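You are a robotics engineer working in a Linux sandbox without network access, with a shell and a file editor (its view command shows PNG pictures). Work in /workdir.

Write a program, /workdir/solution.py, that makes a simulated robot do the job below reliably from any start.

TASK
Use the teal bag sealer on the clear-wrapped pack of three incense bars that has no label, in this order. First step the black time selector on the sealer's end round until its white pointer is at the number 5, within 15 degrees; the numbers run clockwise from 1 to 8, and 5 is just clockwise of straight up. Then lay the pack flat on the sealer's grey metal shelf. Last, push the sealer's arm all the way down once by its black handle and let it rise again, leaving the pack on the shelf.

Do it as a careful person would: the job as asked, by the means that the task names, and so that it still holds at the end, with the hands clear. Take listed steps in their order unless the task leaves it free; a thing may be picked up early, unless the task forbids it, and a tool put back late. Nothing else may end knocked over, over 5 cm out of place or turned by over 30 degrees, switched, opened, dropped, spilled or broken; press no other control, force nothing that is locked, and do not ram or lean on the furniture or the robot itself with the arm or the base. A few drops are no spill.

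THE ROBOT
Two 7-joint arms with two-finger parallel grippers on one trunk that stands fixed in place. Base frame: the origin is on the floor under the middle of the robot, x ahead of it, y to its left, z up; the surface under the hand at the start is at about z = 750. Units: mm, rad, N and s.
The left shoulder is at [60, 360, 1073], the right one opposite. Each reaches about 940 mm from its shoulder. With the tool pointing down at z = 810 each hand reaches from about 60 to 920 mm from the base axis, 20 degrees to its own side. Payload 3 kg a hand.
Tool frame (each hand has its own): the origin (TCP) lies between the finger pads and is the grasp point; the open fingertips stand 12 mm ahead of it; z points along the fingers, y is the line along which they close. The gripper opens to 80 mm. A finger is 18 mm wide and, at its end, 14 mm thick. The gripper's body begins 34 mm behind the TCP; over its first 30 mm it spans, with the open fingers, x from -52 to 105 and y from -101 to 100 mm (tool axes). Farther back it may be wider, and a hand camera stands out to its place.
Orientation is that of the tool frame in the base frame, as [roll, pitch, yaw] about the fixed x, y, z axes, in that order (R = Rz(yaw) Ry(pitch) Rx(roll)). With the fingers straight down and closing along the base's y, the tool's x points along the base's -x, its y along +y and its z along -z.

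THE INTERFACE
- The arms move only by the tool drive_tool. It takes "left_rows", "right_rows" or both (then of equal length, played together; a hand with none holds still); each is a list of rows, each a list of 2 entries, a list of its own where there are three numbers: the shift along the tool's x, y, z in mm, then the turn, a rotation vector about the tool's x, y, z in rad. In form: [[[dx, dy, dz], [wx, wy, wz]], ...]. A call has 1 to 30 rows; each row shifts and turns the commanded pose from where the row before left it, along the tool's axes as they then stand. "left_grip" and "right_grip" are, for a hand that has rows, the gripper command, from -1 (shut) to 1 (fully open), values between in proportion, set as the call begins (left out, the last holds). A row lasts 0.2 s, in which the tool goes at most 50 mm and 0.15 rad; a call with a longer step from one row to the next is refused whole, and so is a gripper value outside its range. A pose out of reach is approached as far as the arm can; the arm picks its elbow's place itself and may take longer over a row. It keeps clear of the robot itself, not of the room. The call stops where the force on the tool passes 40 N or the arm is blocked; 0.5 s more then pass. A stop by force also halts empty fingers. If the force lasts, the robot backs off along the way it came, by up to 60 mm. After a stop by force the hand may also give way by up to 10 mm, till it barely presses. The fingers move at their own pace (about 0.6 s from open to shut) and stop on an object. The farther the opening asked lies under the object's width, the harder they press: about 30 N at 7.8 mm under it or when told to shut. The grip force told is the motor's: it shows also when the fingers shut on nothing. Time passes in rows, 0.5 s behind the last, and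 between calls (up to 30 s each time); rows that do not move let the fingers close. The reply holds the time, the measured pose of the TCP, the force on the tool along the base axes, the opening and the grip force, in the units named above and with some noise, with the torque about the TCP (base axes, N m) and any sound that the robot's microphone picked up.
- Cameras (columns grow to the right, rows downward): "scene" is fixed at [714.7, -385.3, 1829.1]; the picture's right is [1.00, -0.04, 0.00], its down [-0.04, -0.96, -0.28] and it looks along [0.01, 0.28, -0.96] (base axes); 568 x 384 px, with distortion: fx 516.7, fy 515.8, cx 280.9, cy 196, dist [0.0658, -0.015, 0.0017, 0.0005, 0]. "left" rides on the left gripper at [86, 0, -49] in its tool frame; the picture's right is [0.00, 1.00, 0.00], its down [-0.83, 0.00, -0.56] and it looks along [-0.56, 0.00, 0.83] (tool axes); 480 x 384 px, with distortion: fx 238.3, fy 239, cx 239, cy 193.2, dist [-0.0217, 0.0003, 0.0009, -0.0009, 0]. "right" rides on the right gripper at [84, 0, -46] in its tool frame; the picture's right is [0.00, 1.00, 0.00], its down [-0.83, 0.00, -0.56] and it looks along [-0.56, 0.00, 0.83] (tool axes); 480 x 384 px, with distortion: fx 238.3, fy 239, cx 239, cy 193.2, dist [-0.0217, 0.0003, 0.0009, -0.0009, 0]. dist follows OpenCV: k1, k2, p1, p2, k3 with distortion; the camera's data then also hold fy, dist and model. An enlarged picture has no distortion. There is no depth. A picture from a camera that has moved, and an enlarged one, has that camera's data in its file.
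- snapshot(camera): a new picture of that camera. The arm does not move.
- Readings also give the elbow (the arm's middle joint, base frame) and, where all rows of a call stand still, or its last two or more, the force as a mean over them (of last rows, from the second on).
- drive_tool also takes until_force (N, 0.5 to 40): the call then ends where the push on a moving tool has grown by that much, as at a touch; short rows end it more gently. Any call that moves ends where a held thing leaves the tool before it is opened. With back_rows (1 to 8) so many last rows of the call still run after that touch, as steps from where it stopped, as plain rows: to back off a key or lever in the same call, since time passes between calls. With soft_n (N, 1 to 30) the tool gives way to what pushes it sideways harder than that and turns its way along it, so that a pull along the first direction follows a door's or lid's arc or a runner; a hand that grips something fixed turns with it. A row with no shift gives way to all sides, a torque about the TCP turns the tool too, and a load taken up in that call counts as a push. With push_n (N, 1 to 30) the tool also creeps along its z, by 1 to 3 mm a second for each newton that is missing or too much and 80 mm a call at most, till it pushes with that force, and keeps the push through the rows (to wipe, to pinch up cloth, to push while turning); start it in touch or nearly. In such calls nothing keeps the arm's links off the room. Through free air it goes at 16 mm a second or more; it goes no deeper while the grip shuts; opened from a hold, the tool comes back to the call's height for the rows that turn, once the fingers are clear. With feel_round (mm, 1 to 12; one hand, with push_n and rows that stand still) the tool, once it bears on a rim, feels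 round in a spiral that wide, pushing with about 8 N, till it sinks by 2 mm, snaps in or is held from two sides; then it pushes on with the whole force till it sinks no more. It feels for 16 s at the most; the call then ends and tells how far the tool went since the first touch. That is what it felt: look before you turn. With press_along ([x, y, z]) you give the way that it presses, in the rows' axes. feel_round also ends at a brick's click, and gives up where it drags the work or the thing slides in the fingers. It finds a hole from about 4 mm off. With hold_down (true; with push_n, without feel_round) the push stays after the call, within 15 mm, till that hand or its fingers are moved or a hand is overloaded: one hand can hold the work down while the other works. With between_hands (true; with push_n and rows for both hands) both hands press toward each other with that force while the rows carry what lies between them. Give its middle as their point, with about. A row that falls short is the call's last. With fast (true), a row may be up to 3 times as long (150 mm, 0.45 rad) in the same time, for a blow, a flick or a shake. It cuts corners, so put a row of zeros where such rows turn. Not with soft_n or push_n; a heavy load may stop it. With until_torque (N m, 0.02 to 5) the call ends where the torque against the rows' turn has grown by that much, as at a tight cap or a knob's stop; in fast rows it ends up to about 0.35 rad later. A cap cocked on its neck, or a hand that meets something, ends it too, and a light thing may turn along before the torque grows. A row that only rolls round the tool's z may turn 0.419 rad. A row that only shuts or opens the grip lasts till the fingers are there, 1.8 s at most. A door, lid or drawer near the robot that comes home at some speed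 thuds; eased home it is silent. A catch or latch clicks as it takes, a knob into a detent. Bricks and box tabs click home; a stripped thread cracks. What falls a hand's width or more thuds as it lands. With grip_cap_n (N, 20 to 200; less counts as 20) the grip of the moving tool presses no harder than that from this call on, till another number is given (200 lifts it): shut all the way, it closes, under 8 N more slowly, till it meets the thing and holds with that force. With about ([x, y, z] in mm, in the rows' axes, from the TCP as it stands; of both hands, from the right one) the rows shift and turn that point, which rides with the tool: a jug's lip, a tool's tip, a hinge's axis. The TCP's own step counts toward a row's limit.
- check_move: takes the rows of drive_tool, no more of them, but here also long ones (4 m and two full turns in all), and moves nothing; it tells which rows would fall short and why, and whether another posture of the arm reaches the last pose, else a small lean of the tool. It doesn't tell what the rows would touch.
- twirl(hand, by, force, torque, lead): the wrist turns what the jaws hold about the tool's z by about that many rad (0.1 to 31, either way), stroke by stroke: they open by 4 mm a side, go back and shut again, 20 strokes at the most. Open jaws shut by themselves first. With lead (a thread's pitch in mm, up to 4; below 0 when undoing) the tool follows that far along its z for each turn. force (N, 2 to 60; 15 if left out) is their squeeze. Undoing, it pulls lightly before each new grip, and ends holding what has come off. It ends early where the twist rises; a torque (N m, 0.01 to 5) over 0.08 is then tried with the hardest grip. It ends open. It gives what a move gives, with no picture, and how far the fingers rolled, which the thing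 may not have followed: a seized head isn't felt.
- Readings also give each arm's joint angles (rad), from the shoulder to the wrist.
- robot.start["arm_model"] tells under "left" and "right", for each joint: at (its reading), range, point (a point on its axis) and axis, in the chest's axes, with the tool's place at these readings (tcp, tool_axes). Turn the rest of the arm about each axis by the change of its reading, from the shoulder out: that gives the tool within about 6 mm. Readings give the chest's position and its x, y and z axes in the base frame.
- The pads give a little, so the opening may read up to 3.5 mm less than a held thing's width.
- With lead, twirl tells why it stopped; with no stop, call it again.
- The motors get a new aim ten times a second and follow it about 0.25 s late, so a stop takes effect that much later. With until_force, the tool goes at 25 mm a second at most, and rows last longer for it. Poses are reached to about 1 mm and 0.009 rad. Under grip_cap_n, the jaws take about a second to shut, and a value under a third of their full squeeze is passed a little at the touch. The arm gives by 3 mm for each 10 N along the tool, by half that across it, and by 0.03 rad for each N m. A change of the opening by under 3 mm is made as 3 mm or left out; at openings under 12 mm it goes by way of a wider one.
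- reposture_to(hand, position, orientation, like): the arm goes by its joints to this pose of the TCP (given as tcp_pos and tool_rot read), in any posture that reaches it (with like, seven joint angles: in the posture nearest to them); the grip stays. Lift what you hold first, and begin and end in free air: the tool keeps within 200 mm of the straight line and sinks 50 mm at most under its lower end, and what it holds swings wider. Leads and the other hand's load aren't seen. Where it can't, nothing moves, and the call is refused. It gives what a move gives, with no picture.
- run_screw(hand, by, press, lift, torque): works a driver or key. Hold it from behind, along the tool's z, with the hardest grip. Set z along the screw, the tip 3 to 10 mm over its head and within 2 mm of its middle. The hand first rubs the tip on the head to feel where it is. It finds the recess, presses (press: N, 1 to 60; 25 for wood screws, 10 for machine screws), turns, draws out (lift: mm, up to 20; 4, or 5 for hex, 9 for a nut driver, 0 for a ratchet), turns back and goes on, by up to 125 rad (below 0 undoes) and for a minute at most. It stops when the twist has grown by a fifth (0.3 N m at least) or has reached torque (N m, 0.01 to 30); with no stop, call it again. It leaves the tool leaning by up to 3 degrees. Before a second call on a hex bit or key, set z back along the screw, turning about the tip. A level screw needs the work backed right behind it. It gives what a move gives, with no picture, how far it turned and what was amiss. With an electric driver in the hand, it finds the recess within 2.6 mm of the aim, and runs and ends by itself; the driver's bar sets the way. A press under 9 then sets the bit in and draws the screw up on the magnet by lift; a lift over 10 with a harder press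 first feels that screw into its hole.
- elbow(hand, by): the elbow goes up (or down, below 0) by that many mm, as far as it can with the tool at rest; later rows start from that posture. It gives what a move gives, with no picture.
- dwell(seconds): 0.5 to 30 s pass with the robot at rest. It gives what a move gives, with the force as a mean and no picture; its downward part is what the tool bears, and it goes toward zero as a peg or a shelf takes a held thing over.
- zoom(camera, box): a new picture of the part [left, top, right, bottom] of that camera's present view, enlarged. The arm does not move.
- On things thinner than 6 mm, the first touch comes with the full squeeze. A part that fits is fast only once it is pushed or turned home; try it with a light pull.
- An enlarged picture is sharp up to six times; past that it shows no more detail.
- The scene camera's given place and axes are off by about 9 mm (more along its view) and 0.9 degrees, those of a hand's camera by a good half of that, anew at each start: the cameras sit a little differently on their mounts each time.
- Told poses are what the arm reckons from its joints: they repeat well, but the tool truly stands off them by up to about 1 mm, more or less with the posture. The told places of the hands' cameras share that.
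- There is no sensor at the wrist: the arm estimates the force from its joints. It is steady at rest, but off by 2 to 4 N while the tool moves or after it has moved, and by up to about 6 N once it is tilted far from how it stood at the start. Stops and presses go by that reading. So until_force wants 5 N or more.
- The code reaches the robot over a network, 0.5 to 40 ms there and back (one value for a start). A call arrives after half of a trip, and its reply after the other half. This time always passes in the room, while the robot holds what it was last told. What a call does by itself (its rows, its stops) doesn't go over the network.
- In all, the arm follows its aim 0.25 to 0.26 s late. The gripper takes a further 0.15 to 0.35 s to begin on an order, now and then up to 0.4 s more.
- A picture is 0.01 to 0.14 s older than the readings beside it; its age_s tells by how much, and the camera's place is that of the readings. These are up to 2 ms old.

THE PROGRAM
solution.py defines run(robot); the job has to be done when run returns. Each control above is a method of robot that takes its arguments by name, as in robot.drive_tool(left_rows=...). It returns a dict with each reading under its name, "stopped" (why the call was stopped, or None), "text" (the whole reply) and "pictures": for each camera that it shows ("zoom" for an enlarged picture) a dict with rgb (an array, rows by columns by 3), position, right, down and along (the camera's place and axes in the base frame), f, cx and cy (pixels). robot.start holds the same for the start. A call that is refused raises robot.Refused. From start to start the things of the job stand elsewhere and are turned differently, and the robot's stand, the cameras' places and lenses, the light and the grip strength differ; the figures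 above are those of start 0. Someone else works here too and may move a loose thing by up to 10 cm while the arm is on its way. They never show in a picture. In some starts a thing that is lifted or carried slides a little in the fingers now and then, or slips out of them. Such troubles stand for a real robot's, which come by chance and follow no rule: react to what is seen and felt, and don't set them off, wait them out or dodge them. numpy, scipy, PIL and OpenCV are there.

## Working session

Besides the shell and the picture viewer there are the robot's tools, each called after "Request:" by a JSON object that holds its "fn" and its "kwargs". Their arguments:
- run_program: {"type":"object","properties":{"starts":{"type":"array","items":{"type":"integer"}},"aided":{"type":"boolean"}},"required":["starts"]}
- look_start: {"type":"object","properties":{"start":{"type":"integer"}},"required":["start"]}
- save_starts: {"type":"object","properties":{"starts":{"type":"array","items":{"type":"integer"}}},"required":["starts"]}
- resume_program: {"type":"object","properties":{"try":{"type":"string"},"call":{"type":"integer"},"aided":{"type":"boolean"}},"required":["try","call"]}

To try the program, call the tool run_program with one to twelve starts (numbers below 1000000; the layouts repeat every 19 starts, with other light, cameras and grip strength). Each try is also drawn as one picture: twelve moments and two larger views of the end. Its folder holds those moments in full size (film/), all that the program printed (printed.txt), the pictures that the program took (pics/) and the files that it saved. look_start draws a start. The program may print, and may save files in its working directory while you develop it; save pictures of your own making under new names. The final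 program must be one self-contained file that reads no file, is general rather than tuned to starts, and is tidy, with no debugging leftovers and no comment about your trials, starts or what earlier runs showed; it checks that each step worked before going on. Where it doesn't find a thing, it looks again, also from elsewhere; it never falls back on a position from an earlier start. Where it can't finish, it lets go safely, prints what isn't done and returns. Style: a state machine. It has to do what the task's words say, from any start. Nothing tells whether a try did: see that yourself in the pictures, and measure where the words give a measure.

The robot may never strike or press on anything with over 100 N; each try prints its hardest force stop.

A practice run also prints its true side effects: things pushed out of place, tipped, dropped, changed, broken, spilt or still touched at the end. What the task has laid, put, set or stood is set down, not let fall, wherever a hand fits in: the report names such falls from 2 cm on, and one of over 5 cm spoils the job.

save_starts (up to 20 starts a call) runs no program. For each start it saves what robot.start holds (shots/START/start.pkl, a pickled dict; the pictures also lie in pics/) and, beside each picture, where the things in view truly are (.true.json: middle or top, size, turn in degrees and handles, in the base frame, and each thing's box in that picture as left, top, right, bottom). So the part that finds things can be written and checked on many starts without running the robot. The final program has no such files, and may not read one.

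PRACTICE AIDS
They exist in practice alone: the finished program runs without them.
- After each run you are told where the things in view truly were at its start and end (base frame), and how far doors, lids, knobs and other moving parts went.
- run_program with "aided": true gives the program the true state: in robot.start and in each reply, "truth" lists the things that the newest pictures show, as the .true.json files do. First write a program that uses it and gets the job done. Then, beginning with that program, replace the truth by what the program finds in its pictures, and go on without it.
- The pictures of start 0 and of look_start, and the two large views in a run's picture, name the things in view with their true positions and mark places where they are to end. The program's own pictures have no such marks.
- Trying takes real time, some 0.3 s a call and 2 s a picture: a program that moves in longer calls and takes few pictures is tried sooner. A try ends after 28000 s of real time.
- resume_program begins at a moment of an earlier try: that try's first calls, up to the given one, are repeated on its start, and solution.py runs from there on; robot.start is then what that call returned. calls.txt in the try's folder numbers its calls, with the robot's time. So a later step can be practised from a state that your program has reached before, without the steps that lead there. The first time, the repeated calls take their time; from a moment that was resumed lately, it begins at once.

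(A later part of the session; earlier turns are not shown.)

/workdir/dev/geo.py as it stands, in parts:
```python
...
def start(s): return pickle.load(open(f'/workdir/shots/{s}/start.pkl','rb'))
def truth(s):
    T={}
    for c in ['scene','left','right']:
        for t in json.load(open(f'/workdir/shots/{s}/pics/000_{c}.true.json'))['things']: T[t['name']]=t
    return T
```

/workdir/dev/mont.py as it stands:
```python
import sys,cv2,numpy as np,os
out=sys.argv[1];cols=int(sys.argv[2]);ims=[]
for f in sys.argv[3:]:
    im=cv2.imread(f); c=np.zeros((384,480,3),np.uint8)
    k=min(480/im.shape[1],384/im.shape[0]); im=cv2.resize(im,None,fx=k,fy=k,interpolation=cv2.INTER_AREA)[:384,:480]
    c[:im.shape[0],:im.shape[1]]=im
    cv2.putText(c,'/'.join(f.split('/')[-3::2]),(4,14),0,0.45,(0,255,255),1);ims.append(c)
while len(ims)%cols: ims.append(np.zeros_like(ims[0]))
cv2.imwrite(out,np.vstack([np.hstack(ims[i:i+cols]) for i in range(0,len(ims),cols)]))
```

Request:
{"fn": "run_program", "kwargs": {"starts": [0], "aided": true}}

```text
start 0: the program ran to its end; ended at 76 s after 94 calls; force stops 1, the hardest at 40 N; side effects: none; picture: runs/005_start0/film.png
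truly, at the start (base frame, mm): sealer time dial middle [742.0, -310.0, 783.0], turned to 38.6 degrees (shut 0.0, open 270.0); unlabelled incense pack middle [743.0, 15.0, 756.0], turned 84.0 degrees; sealer shelf top [885.0, -205.0, 812.0], turned -90.0 degrees; sealer arm middle [904.0, -310.0, 917.0], turned to -0.0 degrees (shut 0.0, open 30.0); packing tape roll middle [587.0, 129.0, 774.0], turned -90.0 degrees
truly, at the end (base frame, mm): sealer time dial middle [747.0, -309.0, 783.0], turned to 148.8 degrees (shut 0.0, open 270.0); unlabelled incense pack middle [743.0, 15.0, 756.0], turned 84.0 degrees; sealer shelf top [891.0, -204.0, 812.0], turned -90.0 degrees; sealer arm middle [910.0, -309.0, 917.0], turned to -0.0 degrees (shut 0.0, open 30.0); impulse bag sealer middle [916.0, -212.0, 797.0], turned -90.0 degrees; new cellophane bag middle [638.0, -155.0, 750.0]; impulse bag sealer cord middle [1174.0, -443.0, 794.0]; packing tape roll middle [587.0, 129.0, 774.0], turned -90.0 degrees; new cellophane bag middle [638.0, -75.0, 750.0]
truly, parts that move: sealer time dial turns from 0 (shut) to 270 (open) degrees: 38.6 at the start, 38.6 to 148.8 on the way, 148.8 at the end; sealer arm turns from 0 (shut) to 30 (open) degrees: -0 at the start, -0 to 30 on the way, -0 at the end
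handles': [[801.0, -309.0, 863.0]], 'moves': 'turns', 'axis': [0.0, -1.0, 0.0], 'pivot': [1052.0, -310.0, 829.0], 'now': 28.8, 'shut_open': [0.0, 30.0]}
['stops so far: 1, the hardest at 40 N']
t=67.8 right at [ 794.1 -310.2  871.3] err [-0.05 -0.2   0.71] [0.004, -0.002, -0.0] F [0.8, -1.1, 9.4] T [0.09, 0.18, 0.28] w 0.0 23.3 elbow [338.0, -342.9, 1244.0] q [0.059, 0.763, 0.01, 1.48, -0.014, 0.808, 0.075] stop None []
t=68.8 right at [ 794.1 -310.2  871.3] err None None F [1.1, -1.1, 9.2] T [0.09, 0.16, 0.28] w 0.0 23.5 elbow [338.0, -342.9, 1244.0] q [0.059, 0.763, 0.01, 1.48, -0.014, 0.808, 0.075] stop None []
-1 {'name': 'sealer arm', 'centre': [885.0, -309.0, 835.0], 'handles': [[801.0, -309.0, 859.0]], 'moves': 'turns', 'axis': [0.0, -1.0, 0.0], 'pivot': [1052.0, -310.0, 829.0], 'now': 29.7, 'shut_open': [0.0, 30.0]}
['stops so far: 1, the hardest at 40 N']
t=69.5 right at [ 793.9 -310.1  869.8] err [ 0.23 -0.1   3.63] [-0.004, 0.003, 0.001] F [-0.5, -2.3, 15.6] T [0.29, 0.19, 0.23] w 0.0 23.4 elbow [338.0, -341.8, 1243.1] q [0.065, 0.77, 0.007, 1.473, -0.019, 0.817, 0.08] stop None []
t=70.5 right at [ 793.9 -310.1  869.8] err None None F [-0.5, -2.1, 15.5] T [0.29, 0.18, 0.22] w 0.0 23.4 elbow [338.0, -341.8, 1243.1] q [0.065, 0.77, 0.007, 1.473, -0.019, 0.817, 0.08] stop None []
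-2 {'name': 'sealer arm', 'centre': [885.0, -309.0, 834.0], 'handles': [[800.0, -309.0, 857.0]], 'moves': 'turns', 'axis': [0.0, -1.0, 0.0], 'pivot': [1052.0, -310.0, 829.0], 'now': 30.0, 'shut_open': [0.0, 30.0]}
['stops so far: 1, the hardest at 40 N']
t=71.8 right at [ 802.7 -309.9  913.3] err [-1.74  0.1  -4.99] [-0.006, 0.0, -0.006] F [-1.8, -2.4, 3.6] T [-0.1, -0.01, 0.23] w 0.0 23.8 elbow [332.0, -341.9, 1253.0] q [0.066, 0.731, 0.005, 1.419, -0.019, 0.906, 0.086] stop None []
t=73.1 right at [ 821.7 -310.   958.2] err [ 0.16  0.   -1.04] [0.004, 0.003, 0.004] F [-0.6, -0.2, 4.1] T [-0.03, 0.08, 0.21] w 0.0 23.1 elbow [336.1, -343.0, 1247.1] q [0.058, 0.752, 0.012, 1.262, -0.01, 1.042, 0.066] stop None []
t=74.4 right at [ 845.5 -310.3  996. ] err [-0.   -0.3  -0.59] [0.004, -0.005, -0.003] F [-0.7, -0.3, 2.7] T [0.04, 0.06, 0.22] w 0.0 23.4 elbow [349.1, -342.0, 1225.1] q [0.058, 0.831, 0.009, 1.031, -0.01, 1.187, 0.072] stop None []
t=76.2 right at [ 866.3 -310.5 1033.5] err [-1.7  -0.5  -2.07] [-0.004, -0.004, 0.007] F [0.2, -1.6, 0.0] T [-0.04, 0.2, 0.09] w 0.0 23.4 elbow [379.0, -339.0, 1140.0] q [0.134, 1.119, -0.272, 0.435, 0.241, 1.511, 0.014] stop None []
```

```bash
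cd /workdir; grep -v '^left\|^right\|^chest\|^time' runs/005_start0/printed.txt | sed "s/'moves.*'now'/now/; s/'shut_open.*//" | cut -c1-235 | sed -n '6,80p'
```

```text
t=6.2 right at [ 734.9 -309.7  786.1] err [-0.1  0.3  0.1] [0.001, -0.0, 0.001] F [-0.3, -0.2, 1.6] T [-0.11, 0.27, 0.15] w 40.2 0.0 elbow [332.0, -337.1, 1252.0] q [0.093, 0.735, -0.028, 1.944, -0.101, 0.08, 0.175] stop None []
t=8.3 right at [ 734.4 -308.3  785.5] err [-0.6   0.58 -0.28] [-0.003, 0.0, -0.001] F [-2.8, -0.6, 2.6] T [-0.02, -0.21, 0.32] w 40.2 0.1 elbow [313.0, -224.2, 1229.1] q [0.648, 0.852, -0.571, 1.904, -0.234, 0.197, 0.457] stop None []
t=9.8 right at [ 734.4 -308.1  785.3] err [-0.6   0.78 -0.48] [-0.003, 0.0, -0.001] F [-2.7, -0.1, 2.8] T [-0.05, -0.17, 0.35] w 23.8 30.3 elbow [313.0, -224.2, 1229.1] q [0.648, 0.852, -0.569, 1.904, -0.234, 0.197, 0.457] stop None []

t=11.3 right at [ 734.3 -308.8  785.5] err [-0.7   0.68 -0.45] [0.004, -0.001, 0.0] F [-2.9, 2.9, 1.4] T [0.05, 0.11, 0.05] w 23.8 29.9 elbow [325.0, -283.0, 1246.9] q [0.37, 0.763, -0.3, 1.934, -0.161, 0.115, 0.309] stop None []
[]
t=13.0 right at [ 734.2 -309.8  785.5] err [-0.8   0.41 -0.49] [-0.002, 0.002, 0.001] F [-6.1, 2.6, 0.4] T [0.07, 0.02, 0.08] w 23.8 30.2 elbow [332.8, -357.9, 1252.0] q [-0.019, 0.738, 0.084, 1.948, -0.073, 0.073, 0.117] stop None []
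[]
t=14.7 right at [ 734.4 -310.4  785.3] err [-0.6   0.48 -0.57] [0.006, 0.001, 0.001] F [-3.8, 4.2, -0.2] T [-0.19, 0.01, 0.33] w 23.8 30.5 elbow [333.1, -436.0, 1236.1] q [-0.403, 0.815, 0.463, 1.95, -0.01, 0.073, -0.066] stop None []
[]
{'name': 'sealer time dial', 'centre': [742.0, -310.0, 783.0], 'handles': [[741.0, -310.0, 783.0]], now: 78.5, 
t=16.7 right at [ 734.4 -310.3  785.3] err None None F [0.0, 0.7, 1.0] T [-0.2, -0.02, 0.18] w 35.9 0.1 elbow [333.1, -436.0, 1236.1] q [-0.403, 0.815, 0.463, 1.95, -0.01, 0.073, -0.066] stop None []
t=19.0 right at [ 737.  -312.   787.3] err [ 2.   -3.12  1.52] [0.155, 0.001, -0.002] F [-0.8, 0.7, 2.2] T [-0.11, 0.04, 0.1] w 35.9 0.1 elbow [323.1, -268.0, 1242.9] q [0.447, 0.782, -0.382, 1.918, -0.171, 0.143, 0.339] stop stopped i
t=20.5 right at [ 737.1 -309.6  786.8] err [ 2.1  -0.72  1.02] [0.156, 0.002, -0.0] F [-0.1, 3.3, 2.6] T [-0.02, 0.07, 0.14] w 24.2 30.6 elbow [323.1, -267.1, 1243.1] q [0.45, 0.784, -0.38, 1.918, -0.171, 0.141, 0.34] stop None []
gles: [0.45, 0.784, -0.38, 1.918, -0.171, 0.141, 0.34]
stops so far: 1, the hardest at 40 N
t=22.1 right at [ 737.  -310.1  786.9] err [ 2.   -0.62  0.95] [-0.003, -0.001, 0.002] F [6.7, 3.6, 2.3] T [-0.13, 0.18, 0.29] w 24.2 30.2 elbow [324.9, -281.1, 1245.9] q [0.38, 0.766, -0.312, 1.927, -0.154, 0.12, 0.304] stop None []
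['stops so far: 1, the hardest at 40 N']
t=23.8 right at [ 736.8 -310.9  786.9] err [ 1.8  -0.69  0.91] [-0.005, -0.001, -0.003] F [13.8, 3.1, 2.2] T [-0.37, 0.08, 0.22] w 24.2 30.3 elbow [333.1, -356.8, 1251.1] q [-0.014, 0.738, 0.077, 1.943, -0.063, 0.075, 0.108] stop None 
['stops so far: 1, the hardest at 40 N']
t=25.5 right at [ 736.6 -312.   786.7] err [ 1.6  -1.12  0.83] [0.006, -0.009, -0.0] F [17.6, 1.8, 1.1] T [-0.09, -0.02, 0.22] w 24.2 29.8 elbow [331.8, -438.1, 1234.9] q [-0.408, 0.817, 0.466, 1.946, -0.005, 0.065, -0.077] stop None [
['stops so far: 1, the hardest at 40 N']
{'name': 'sealer time dial', 'centre': [742.0, -311.0, 783.0], 'handles': [[740.0, -311.0, 783.0]], now: 110.6, 
t=27.2 right at [ 736.6 -311.9  786.7] err None None F [0.5, 0.3, 0.8] T [-0.11, 0.08, 0.21] w 36.3 0.0 elbow [333.0, -436.9, 1235.0] q [-0.407, 0.819, 0.466, 1.946, -0.005, 0.066, -0.077] stop None []
t=30.1 right at [ 729.6 -309.   784.3] err [-5.4  -0.12 -1.48] [0.002, 0.011, -0.002] F [-1.3, -0.4, 3.4] T [0.13, 0.1, 0.18] w 36.3 0.0 elbow [312.0, -224.7, 1231.0] q [0.648, 0.843, -0.565, 1.918, -0.222, 0.197, 0.442] stop None []
t=31.6 right at [ 729.7 -310.4  784.4] err [-5.3  -1.52 -1.38] [0.002, 0.011, -0.004] F [-1.4, -2.0, 4.4] T [0.02, 0.02, 0.14] w 22.6 30.3 elbow [312.0, -224.7, 1231.0] q [0.648, 0.843, -0.565, 1.92, -0.222, 0.197, 0.442] stop None []
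s: [0.648, 0.843, -0.565, 1.92, -0.222, 0.197, 0.442]
stops so far: 1, the hardest at 40 N
t=33.1 right at [ 729.6 -310.7  784.5] err [-5.4  -1.22 -1.45] [-0.008, 0.009, -0.001] F [-15.7, -5.4, 3.5] T [-0.17, -0.04, 0.2] w 22.6 30.0 elbow [323.8, -279.0, 1248.0] q [0.391, 0.761, -0.321, 1.946, -0.152, 0.122, 0.307] stop None
['stops so far: 1, the hardest at 40 N']
t=34.8 right at [ 733.6 -308.2  783.7] err [-1.4   2.01 -2.29] [0.006, 0.002, -0.003] F [-19.9, -2.7, 1.3] T [-0.13, 0.08, 0.07] w 22.6 30.3 elbow [334.2, -359.1, 1250.2] q [-0.024, 0.742, 0.093, 1.948, -0.054, 0.068, 0.101] stop None 
['stops so far: 1, the hardest at 40 N']
t=36.5 right at [ 735.5 -308.4  783.5] err [ 0.5   2.48 -2.37] [-0.003, 0.002, 0.01] F [-12.4, 3.1, -4.7] T [-0.44, 0.25, 0.22] w 22.6 30.3 elbow [333.9, -432.1, 1234.8] q [-0.382, 0.817, 0.447, 1.939, 0.0, 0.079, -0.077] stop None []
['stops so far: 1, the hardest at 40 N']
{'name': 'sealer time dial', 'centre': [747.0, -309.0, 783.0], 'handles': [[746.0, -309.0, 783.0]], now: 148.8, 
t=38.5 right at [ 735.5 -308.4  783.5] err None None F [0.5, 1.9, 2.3] T [-0.44, 0.14, 0.14] w 35.9 0.0 elbow [333.9, -432.1, 1234.8] q [-0.382, 0.817, 0.447, 1.939, 0.0, 0.079, -0.077] stop None []
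t=40.4 right at [ 741.  -312.7  791.8] err [ 6.  -2.7  5.8] [0.004, -0.011, -0.005] F [0.3, 0.6, 3.6] T [-0.13, 0.13, 0.39] w 35.9 0.0 elbow [332.0, -337.0, 1253.0] q [0.093, 0.733, -0.03, 1.932, -0.075, 0.084, 0.155] stop None []
t=41.3 right at [ 712.5 -309.1  841.3] err [-0.02  0.9  -0.33] [-0.003, -0.005, 0.002] F [0.5, -1.1, 1.3] T [-0.01, 0.07, 0.26] w 35.9 0.1 elbow [297.0, -336.0, 1296.9] q [0.115, 0.56, -0.044, 2.08, -0.082, 0.115, 0.161] stop None []
t=42.8 right at [ 690.8 -310.  1063.3] err [0.8 0.  0.3] [0.002, 0.0, -0.001] F [-0.3, -1.6, -0.5] T [0.13, -0.07, 0.08] w 0.0 23.0 elbow [206.9, -349.1, 1364.0] q [0.065, 0.213, 0.017, 1.833, -0.01, 1.009, 0.087] stop None []
t=44.4 right at [ 862.9 -311.1 1027.8] err [-0.1  -1.1   0.89] [0.004, 0.005, 0.001] F [0.4, -1.5, -0.7] T [0.01, -0.03, 0.02] w 0.0 23.7 elbow [370.1, -341.0, 1172.9] q [0.058, 1.004, 0.01, 0.642, -0.01, 1.414, 0.065] stop None []
t=45.1 right at [ 855.8 -309.2 1012.2] err [ 0.3   0.8  -1.72] [-0.008, 0.001, -0.0] F [0.3, -1.1, 0.9] T [0.04, 0.07, 0.13] w 0.0 23.4 elbow [359.0, -339.9, 1203.8] q [0.065, 0.904, 0.005, 0.86, -0.017, 1.292, 0.072] stop None []
{'name': 'sealer arm', 'centre': [910.0, -309.0, 917.0], 'handles': [[848.0, -309.0, 980.0]], now: -0.0, 
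t=45.8 right at [ 853.2 -310.5 1009.5] err [ 0.2  -0.5  -0.09] [0.002, 0.0, -0.001] F [1.1, -0.6, 0.9] T [0.06, 0.22, 0.16] w 0.0 23.1 elbow [356.0, -341.9, 1211.1] q [0.058, 0.88, 0.01, 0.909, -0.012, 1.265, 0.068] stop None []
{'name': 'sealer arm', 'centre': [910.0, -309.0, 917.0], 'handles': [[848.0, -309.0, 980.0]], now: -0.0, 
t=46.5 right at [ 850.6 -309.2 1005.6] err [0.1  0.8  0.34] [0.002, -0.002, 0.001] F [0.9, -1.7, 1.5] T [0.26, 0.08, 0.24] w 0.0 23.6 elbow [352.9, -341.8, 1216.0] q [0.059, 0.862, 0.01, 0.949, -0.012, 1.241, 0.07] stop None []
{'name': 'sealer arm', 'centre': [910.0, -309.0, 917.0], 'handles': [[848.0, -309.0, 980.0]], now: -0.0, 
t=47.3 right at [ 847.4 -310.4 1000.8] err [-0.6  -0.4  -0.12] [0.002, 0.0, -0.001] F [0.1, -0.7, 0.0] T [0.03, 0.13, 0.19] w 0.0 23.3 elbow [351.1, -342.0, 1220.9] q [0.058, 0.845, 0.01, 0.993, -0.012, 1.216, 0.068] stop None []
{'name': 'sealer arm', 'centre': [910.0, -309.0, 917.0], 'handles': [[848.0, -309.0, 980.0]], now: -0.0, 
t=48.0 right at [ 846.4 -310.5  997.6] err [ 0.9  -0.5   1.01] [0.002, -0.002, 0.001] F [1.8, -0.4, 3.0] T [-0.08, 0.13, 0.1] w 0.0 23.2 elbow [348.9, -341.9, 1223.1] q [0.058, 0.836, 0.01, 1.016, -0.012, 1.199, 0.068] stop None []
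{'name': 'sealer arm', 'centre': [909.0, -309.0, 917.0], 'handles': [[848.0, -309.0, 980.0]], now: 0.0, 
t=48.9 right at [ 839.8 -310.2  988.7] err [-0.39 -0.2  -0.77] [0.002, -0.002, -0.001] F [3.2, -2.9, 4.2] T [0.17, 0.26, 0.18] w 0.0 23.5 elbow [345.1, -341.9, 1232.0] q [0.059, 0.806, 0.01, 1.091, -0.012, 1.155, 0.072] stop None []
t=49.9 right at [ 839.8 -310.   988.7] err None None F [2.8, -3.1, 4.6] T [0.16, 0.26, 0.18] w 0.0 23.3 elbow [345.1, -341.9, 1232.0] q [0.059, 0.808, 0.01, 1.089, -0.012, 1.157, 0.072] stop None []
28 {'name': 'sealer arm', 'centre': [906.0, -309.0, 911.0], 'handles': [[842.0, -309.0, 971.0]], now: 2.4, 
['stops so far: 1, the hardest at 40 N']
t=50.8 right at [ 830.4 -309.4  975.5] err [0.06 0.6  0.82] [-0.007, -0.004, 0.0] F [4.4, -2.1, 2.2] T [-0.06, 0.0, 0.06] w 0.0 23.2 elbow [337.8, -341.9, 1243.0] q [0.065, 0.77, 0.007, 1.189, -0.019, 1.093, 0.077] stop None []
t=51.8 right at [ 830.3 -309.4  975.7] err None None F [2.8, -1.7, 3.2] T [-0.05, 0.03, 0.06] w 0.0 24.0 elbow [337.8, -341.9, 1243.0] q [0.065, 0.77, 0.007, 1.189, -0.019, 1.094, 0.077] stop None []
24 {'name': 'sealer arm', 'centre': [901.0, -309.0, 902.0], 'handles': [[834.0, -309.0, 958.0]], now: 5.8, 
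['stops so far: 1, the hardest at 40 N']
t=52.7 right at [ 821.8 -309.2  959.8] err [0.26 0.8  0.56] [0.004, 0.003, -0.0] F [3.3, 1.1, 6.2] T [-0.25, 0.01, 0.04] w 0.0 23.4 elbow [335.0, -343.1, 1248.2] q [0.059, 0.75, 0.01, 1.26, -0.012, 1.045, 0.072] stop None []
t=53.7 right at [ 821.7 -309.2  959.6] err None None F [2.9, 1.2, 6.2] T [-0.24, 0.01, 0.04] w 0.0 23.2 elbow [335.0, -343.1, 1248.2] q [0.059, 0.75, 0.01, 1.26, -0.012, 1.047, 0.072] stop None []
20 {'name': 'sealer arm', 'centre': [897.0, -309.0, 891.0], 'handles': [[826.0, -309.0, 943.0]], now: 9.8, 
['stops so far: 1, the hardest at 40 N']
t=54.9 right at [ 811.9 -309.7  939.1] err [-0.2   0.3  -0.04] [0.004, 0.003, 0.002] F [4.1, 1.6, 6.9] T [0.11, 0.06, 0.01] w 0.0 23.3 elbow [332.0, -343.1, 1252.9] q [0.059, 0.733, 0.012, 1.346, -0.012, 0.979, 0.072] stop None []
t=55.9 right at [ 811.8 -309.9  939.3] err None None F [3.7, 1.6, 7.0] T [0.12, 0.06, 0.0] w 0.0 23.8 elbow [332.0, -343.1, 1252.9] q [0.059, 0.733, 0.012, 1.344, -0.012, 0.981, 0.072] stop None []
15 {'name': 'sealer arm', 'centre': [892.0, -309.0, 878.0], 'handles': [[817.0, -309.0, 923.0]], now: 14.6, 
['stops so far: 1, the hardest at 40 N']
t=57.0 right at [ 804.9 -309.8  919.4] err [0.46 0.2  1.11] [-0.004, 0.001, 0.001] F [2.9, 2.2, 8.0] T [-0.01, 0.16, 0.0] w 0.0 23.1 elbow [332.0, -342.3, 1253.0] q [0.063, 0.731, 0.007, 1.401, -0.017, 0.923, 0.077] stop None []
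t=58.0 right at [ 805.  -309.8  919.5] err None None F [2.9, 2.2, 8.0] T [-0.01, 0.15, 0.01] w 0.0 23.5 elbow [332.0, -342.3, 1253.0] q [0.063, 0.731, 0.007, 1.4, -0.017, 0.925, 0.077] stop None []
10 {'name': 'sealer arm', 'centre': [889.0, -309.0, 865.0], 'handles': [[810.0, -309.0, 905.0]], now: 19.1, 
['stops so far: 1, the hardest at 40 N']
t=59.0 right at [ 799.8 -310.1  901.7] err [ 0.16 -0.1   0.51] [0.001, -0.006, -0.002] F [3.1, 3.0, 7.7] T [-0.05, -0.01, 0.19] w 0.0 23.6 elbow [331.9, -342.0, 1251.9] q [0.063, 0.733, 0.009, 1.449, -0.016, 0.867, 0.08] stop None []
t=60.0 right at [ 799.8 -310.2  902. ] err None None F [3.1, 3.0, 7.4] T [-0.12, -0.01, 0.23] w 0.0 23.8 elbow [332.1, -341.9, 1253.1] q [0.063, 0.733, 0.007, 1.449, -0.016, 0.866, 0.082] stop None []
6 {'name': 'sealer arm', 'centre': [887.0, -309.0, 854.0], 'handles': [[806.0, -309.0, 888.0]], now: 23.0, 
['stops so far: 1, the hardest at 40 N']
t=60.9 right at [ 797.  -310.1  888.3] err [ 0.17 -0.1   0.14] [0.002, -0.002, -0.003] F [3.8, -1.0, 8.0] T [0.16, 0.14, 0.17] w 0.0 23.7 elbow [335.0, -341.9, 1248.9] q [0.061, 0.747, 0.009, 1.463, -0.014, 0.843, 0.08] stop None []
```

View /workdir/runs/005_start0/film.png

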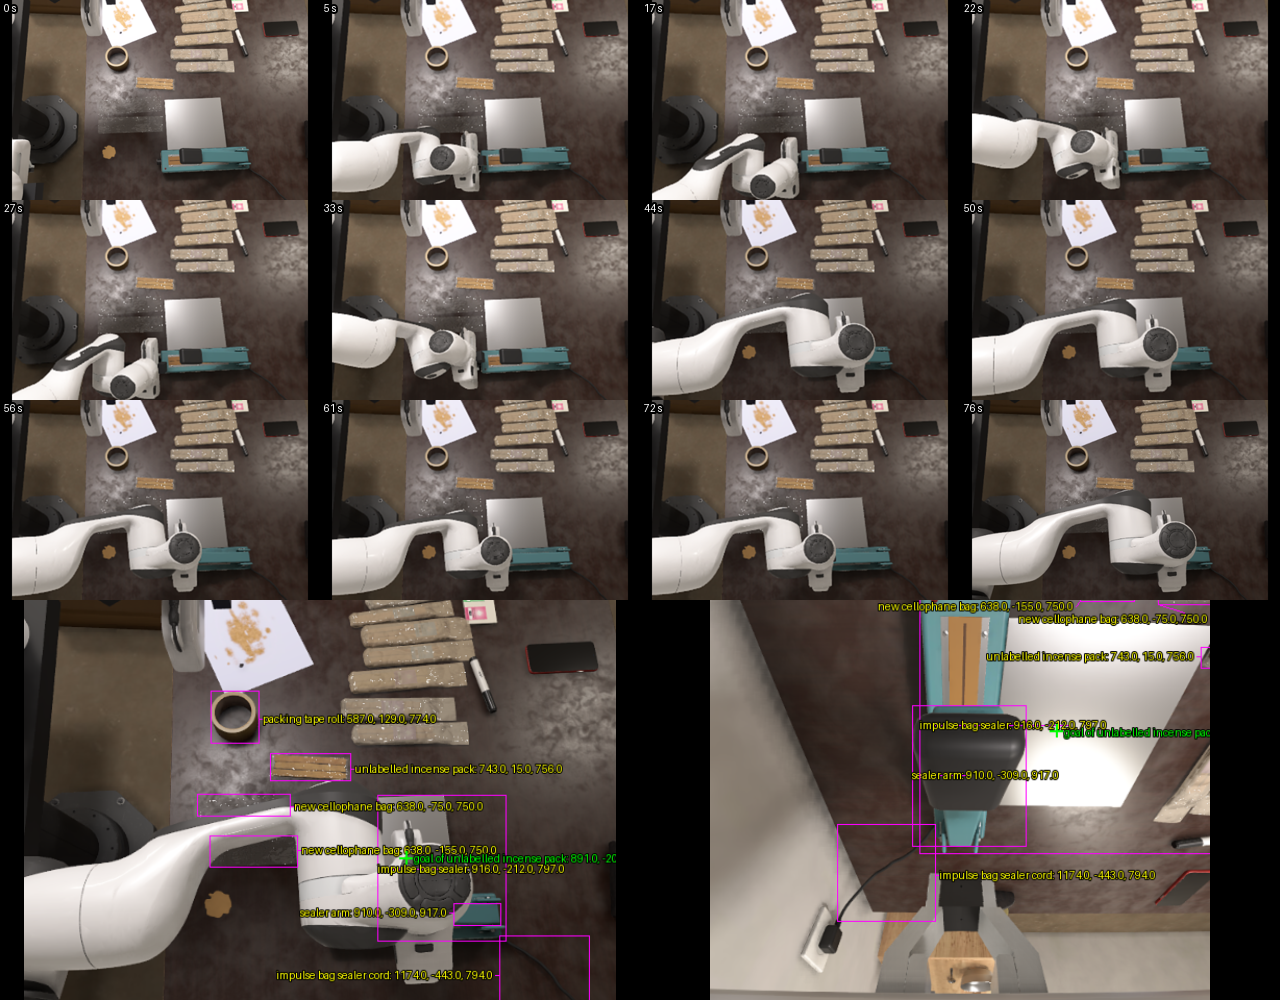

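```bash
cd /workdir; grep 't=19.0' runs/005_start0/printed.txt | cut -c230-; sed -n 6,30p runs/005_start0/calls.txt | tr '\n' ';'; ls runs/005_start0/pics/*zoom.png; python3 dev/mont.py dev/m.png 4 $(ls runs/005_start0/pics/*zoom.png)
```

```text
pped in row 10 (right hand): the force on the tool passed its limit at 40 N (the readings are from after the stop); the commanded pose is now the measured one []
6 6.2 s snapshot;7 6.2 s zoom;8 8.3 s drive_tool;9 9.8 s drive_tool;10 9.8 s snapshot;11 9.8 s zoom;12 11.3 s drive_tool;13 13.0 s drive_tool;14 14.7 s drive_tool;15 14.7 s snapshot;16 14.8 s zoom;17 16.7 s drive_tool;18 19.0 s drive_tool;19 20.5 s drive_tool;20 20.5 s snapshot;21 20.5 s zoom;22 22.1 s drive_tool;23 23.8 s drive_tool;24 25.5 s drive_tool;25 25.5 s snapshot;26 25.5 s zoom;27 27.2 s drive_tool;28 30.1 s drive_tool;29 31.6 s drive_tool;30 31.6 s snapshot;runs/005_start0/pics/008_zoom.png
runs/005_start0/pics/012_zoom.png
runs/005_start0/pics/018_zoom.png
runs/005_start0/pics/024_zoom.png
runs/005_start0/pics/030_zoom.png
runs/005_start0/pics/036_zoom.png
runs/005_start0/pics/042_zoom.png
runs/005_start0/pics/048_zoom.png
```

View /workdir/dev/m.png

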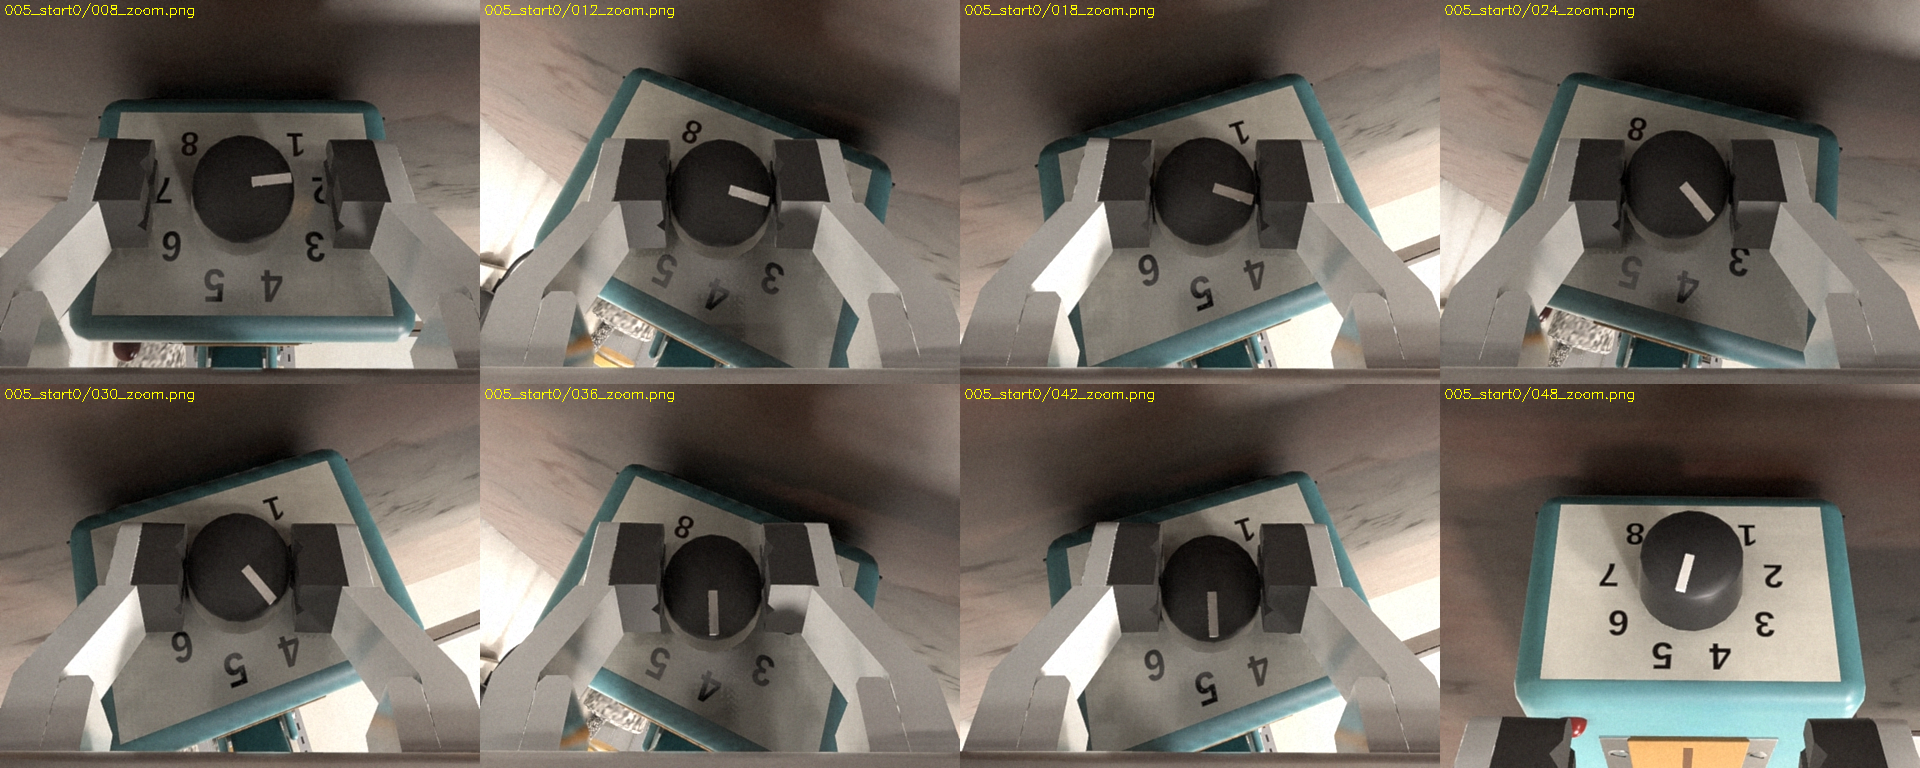

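```bash
cd /workdir; cat > dev/xlib.py <<'EOF'
import numpy as np, cv2, pickle
from scipy.spatial.transform import Rotation as Rot
np.set_printoptions(precision=1,suppress=True)
class X:
    def __init__(s,robot):
        s.r=robot; s.last=robot.start; s.cmd={h:s.pose(h) for h in ('left','right')}; s.truth={t['name']:t for t in robot.start.get('truth',[])}; s.pics=[]
    def pose(s,h):
        return np.array(s.last[h+'_tcp_pos'],float), Rot.from_euler('xyz',s.last[h+'_tool_rot']).as_matrix()
    def rows(s,frm,P,R,mm=45,rad=0.13):
        p0,R0=frm
        w=Rot.from_matrix(R0.T@R).as_rotvec()
        n=max(1,int(np.ceil(max(np.linalg.norm(P-p0)/mm,np.linalg.norm(w)/rad))))
        return [[((R0@Rot.from_rotvec(w*i/n).as_matrix()).T@((P-p0)/n)).tolist(),(w/n).tolist()] for i in range(n)]
    def drive(s,h,rows,grip=None,**kw):
        a={h+'_rows':rows}
        if grip is not None: a[h+'_grip']=grip
        s.last=s.r.drive_tool(**a,**kw); return s.last
    def path(s,h,poses,grip=None,mm=45,rad=0.13,tag='',**kw):
        rows=[];frm=s.cmd[h]
        for P,R in poses:
            P=np.array(P,float); rows+=s.rows(frm,P,R,mm,rad); frm=(P,R)
        for i in range(0,len(rows),30):
            s.drive(h,rows[i:i+30],grip,**kw)
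            if s.last['stopped']: break
        s.cmd[h]=s.pose(h) if s.last['stopped'] else frm
        s.say(h,*frm,tag=tag)
        return s.last
    def move(s,h,P,R,**kw): return s.path(h,[(P,R)],**kw)
    def grip(s,h,g,**kw):
        s.drive(h,[[[0,0,0],[0,0,0]]],g,**kw); s.say(h,*s.cmd[h],tag='grip')
    def say(s,h,P=None,R=None,tag=''):
        p,Rm=s.pose(h);L=s.last
        print(f"{tag} t={L['time']} {h[0]}",p,'err',None if P is None else p-P,None if R is None else round(Rot.from_matrix(Rm@R.T).magnitude(),3),'F',L[h+'_wrist_force'],'w',L[h+'_gripper_width'],L[h+'_finger_force'],'el',np.round(L[h+'_elbow']),'q',np.round(L[h+'_joint angles'],2).tolist(),L['stopped'] or '',[l for l in L['text'].split('\n') if not l.startswith(('left','right','chest','time','stops so far'))] or '')
    def note(s,r,tag):
        for t in r.get('truth') or []: s.truth[t['name']]=t
        p=list(r['pictures'].values())[0]; s.pics.append((tag,p,dict(s.truth))); return p
    def snap(s,c,tag=''): return s.note(s.r.snapshot(camera=c),tag)
    def zoom(s,c,box,tag=''): return s.note(s.r.zoom(camera=c,box=[int(b) for b in box]),tag)
def frame(z,x):
    z=np.array(z,float);z/=np.linalg.norm(z);x=np.array(x,float);x=x-z*(x@z);x/=np.linalg.norm(x)
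    return np.c_[x,np.cross(z,x),z]
def rot(a,d): return Rot.from_euler(a,d,degrees=True).as_matrix()
def pitched(p,yaw=0):
    p=np.radians(p)
    return rot('z',yaw)@frame([np.cos(p),0,-np.sin(p)],[-np.sin(p),0,-np.cos(p)])
def proj(p,P):
    P=np.atleast_2d(np.asarray(P,float)); c=(P-np.array(p['position']))@np.array([p['right'],p['down'],p['along']]).T
    K=np.array([[p['f'],0,p['cx']],[0,p.get('fy',p['f']),p['cy']],[0,0,1.]])
    uv,_=cv2.projectPoints(c,np.zeros(3),np.zeros(3),K,np.array(p.get('dist',[0]*5),float)); return uv.reshape(-1,2)
def zoom_at(x,c,P,w,tag=''):
    p=x.snap(c,tag); u,v=proj(p,P)[0]; H,W=p['rgb'].shape[:2]; h=w*H/W
    u=np.clip(u,w/2,W-w/2);v=np.clip(v,h/2,H-h/2)
    return x.zoom(c,[u-w/2,v-h/2,u+w/2,v+h/2],tag+'z')
EOF
cat > dev/x3.py <<'EOF'
def run(robot):
    x=X(robot);T=x.truth
    D=np.array(T['sealer time dial']['pivot']); ax=np.array(T['sealer time dial']['axis']); yaw=np.degrees(np.arctan2(ax[1],ax[0]))
    S=rot('z',yaw)
    h='right' if D[1]<0 else 'left'
    if h=='right': x.move('left',[450,400,1200],pitched(90),tag='park')
    P=70
    def view(t,p,yw=0,rl=0):
        M=S@rot('z',yw)@rot('x',rl); return D+M@np.array(t,float),M@pitched(p)
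    x.move(h,*view([-90,0,300],85),tag='A')
    zoom_at(x,h,D+S@[110,60,40],300,'A')
    x.move(h,*view([-80,0,150],70),tag='B')
    zoom_at(x,h,D+S@[50,0,20],160,'B')
    for k,(yw,rl) in enumerate([(25,0),(-25,0),(0,12),(0,-27)]):
        x.move(h,*view([-60,0,40],P,yw,rl),tag=f'C{k}',rad=0.1)
        zoom_at(x,h,D,160,f'C{k}')
    def dial(th,back=0): return view([-17.5-back,0,2],P,0,th)
    x.move(h,*dial(-27,25),grip=0,mm=20)
    x.move(h,*dial(-27),mm=10)
    for k in range(3):
        x.grip(h,-1)
        x.path(h,[dial(a) for a in np.linspace(-27,11.6,14)[1:]],tag='turn')
        x.grip(h,0)
        zoom_at(x,h,D,240,f'D{k}'); print(x.truth['sealer time dial']['now'],x.truth['sealer time dial']['pivot'])
        if k<2: x.path(h,[dial(a,4) for a in np.linspace(11.6,-27,11)]+[dial(-27)],tag='back')
    x.move(h,*view([-60,0,40],P),tag='E',rad=0.1)
    zoom_at(x,h,D,160,'E')
    x.move(h,*view([-90,0,260],85),tag='F',grip=1)
    pk=T['unlabelled incense pack']; c=np.array(pk['centre']); print('pack',c,pk['yaw'])
    far=np.array([1000,0,760.])
    for rows in (x.rows(x.cmd[h],c+[0,0,60],pitched(80),1e4,9), x.rows(x.cmd[h],far,pitched(90),1e4,9), x.rows(x.cmd[h],c+[0,0,60],pitched(80,-150),1e4,9)):
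        r=robot.check_move(**{h+'_rows':rows}); print({k:v for k,v in r.items() if k!='truth'})
    for dz,back in ((300,60),(200,30),(120,20),(70,20)):
        sh=np.array([60,360 if h=='left' else -360]); d=c[:2]-sh; a=np.degrees(np.arctan2(d[1],d[0]))
        R=pitched(80,a)
        x.move(h,c+[0,0,dz]-rot('z',a)@[back,0,0],R,tag=f'P{dz}')
        x.snap(h,f'P{dz}'); pk=x.truth['unlabelled incense pack']; print('pack',pk['centre'],pk['yaw'],'tape',x.truth.get('packing tape roll',{}).get('centre'))
    pickle.dump(x.pics,open('pics.pkl','wb'))
EOF
cat dev/xlib.py dev/x3.py > solution.py
```

```text
(no output)
```

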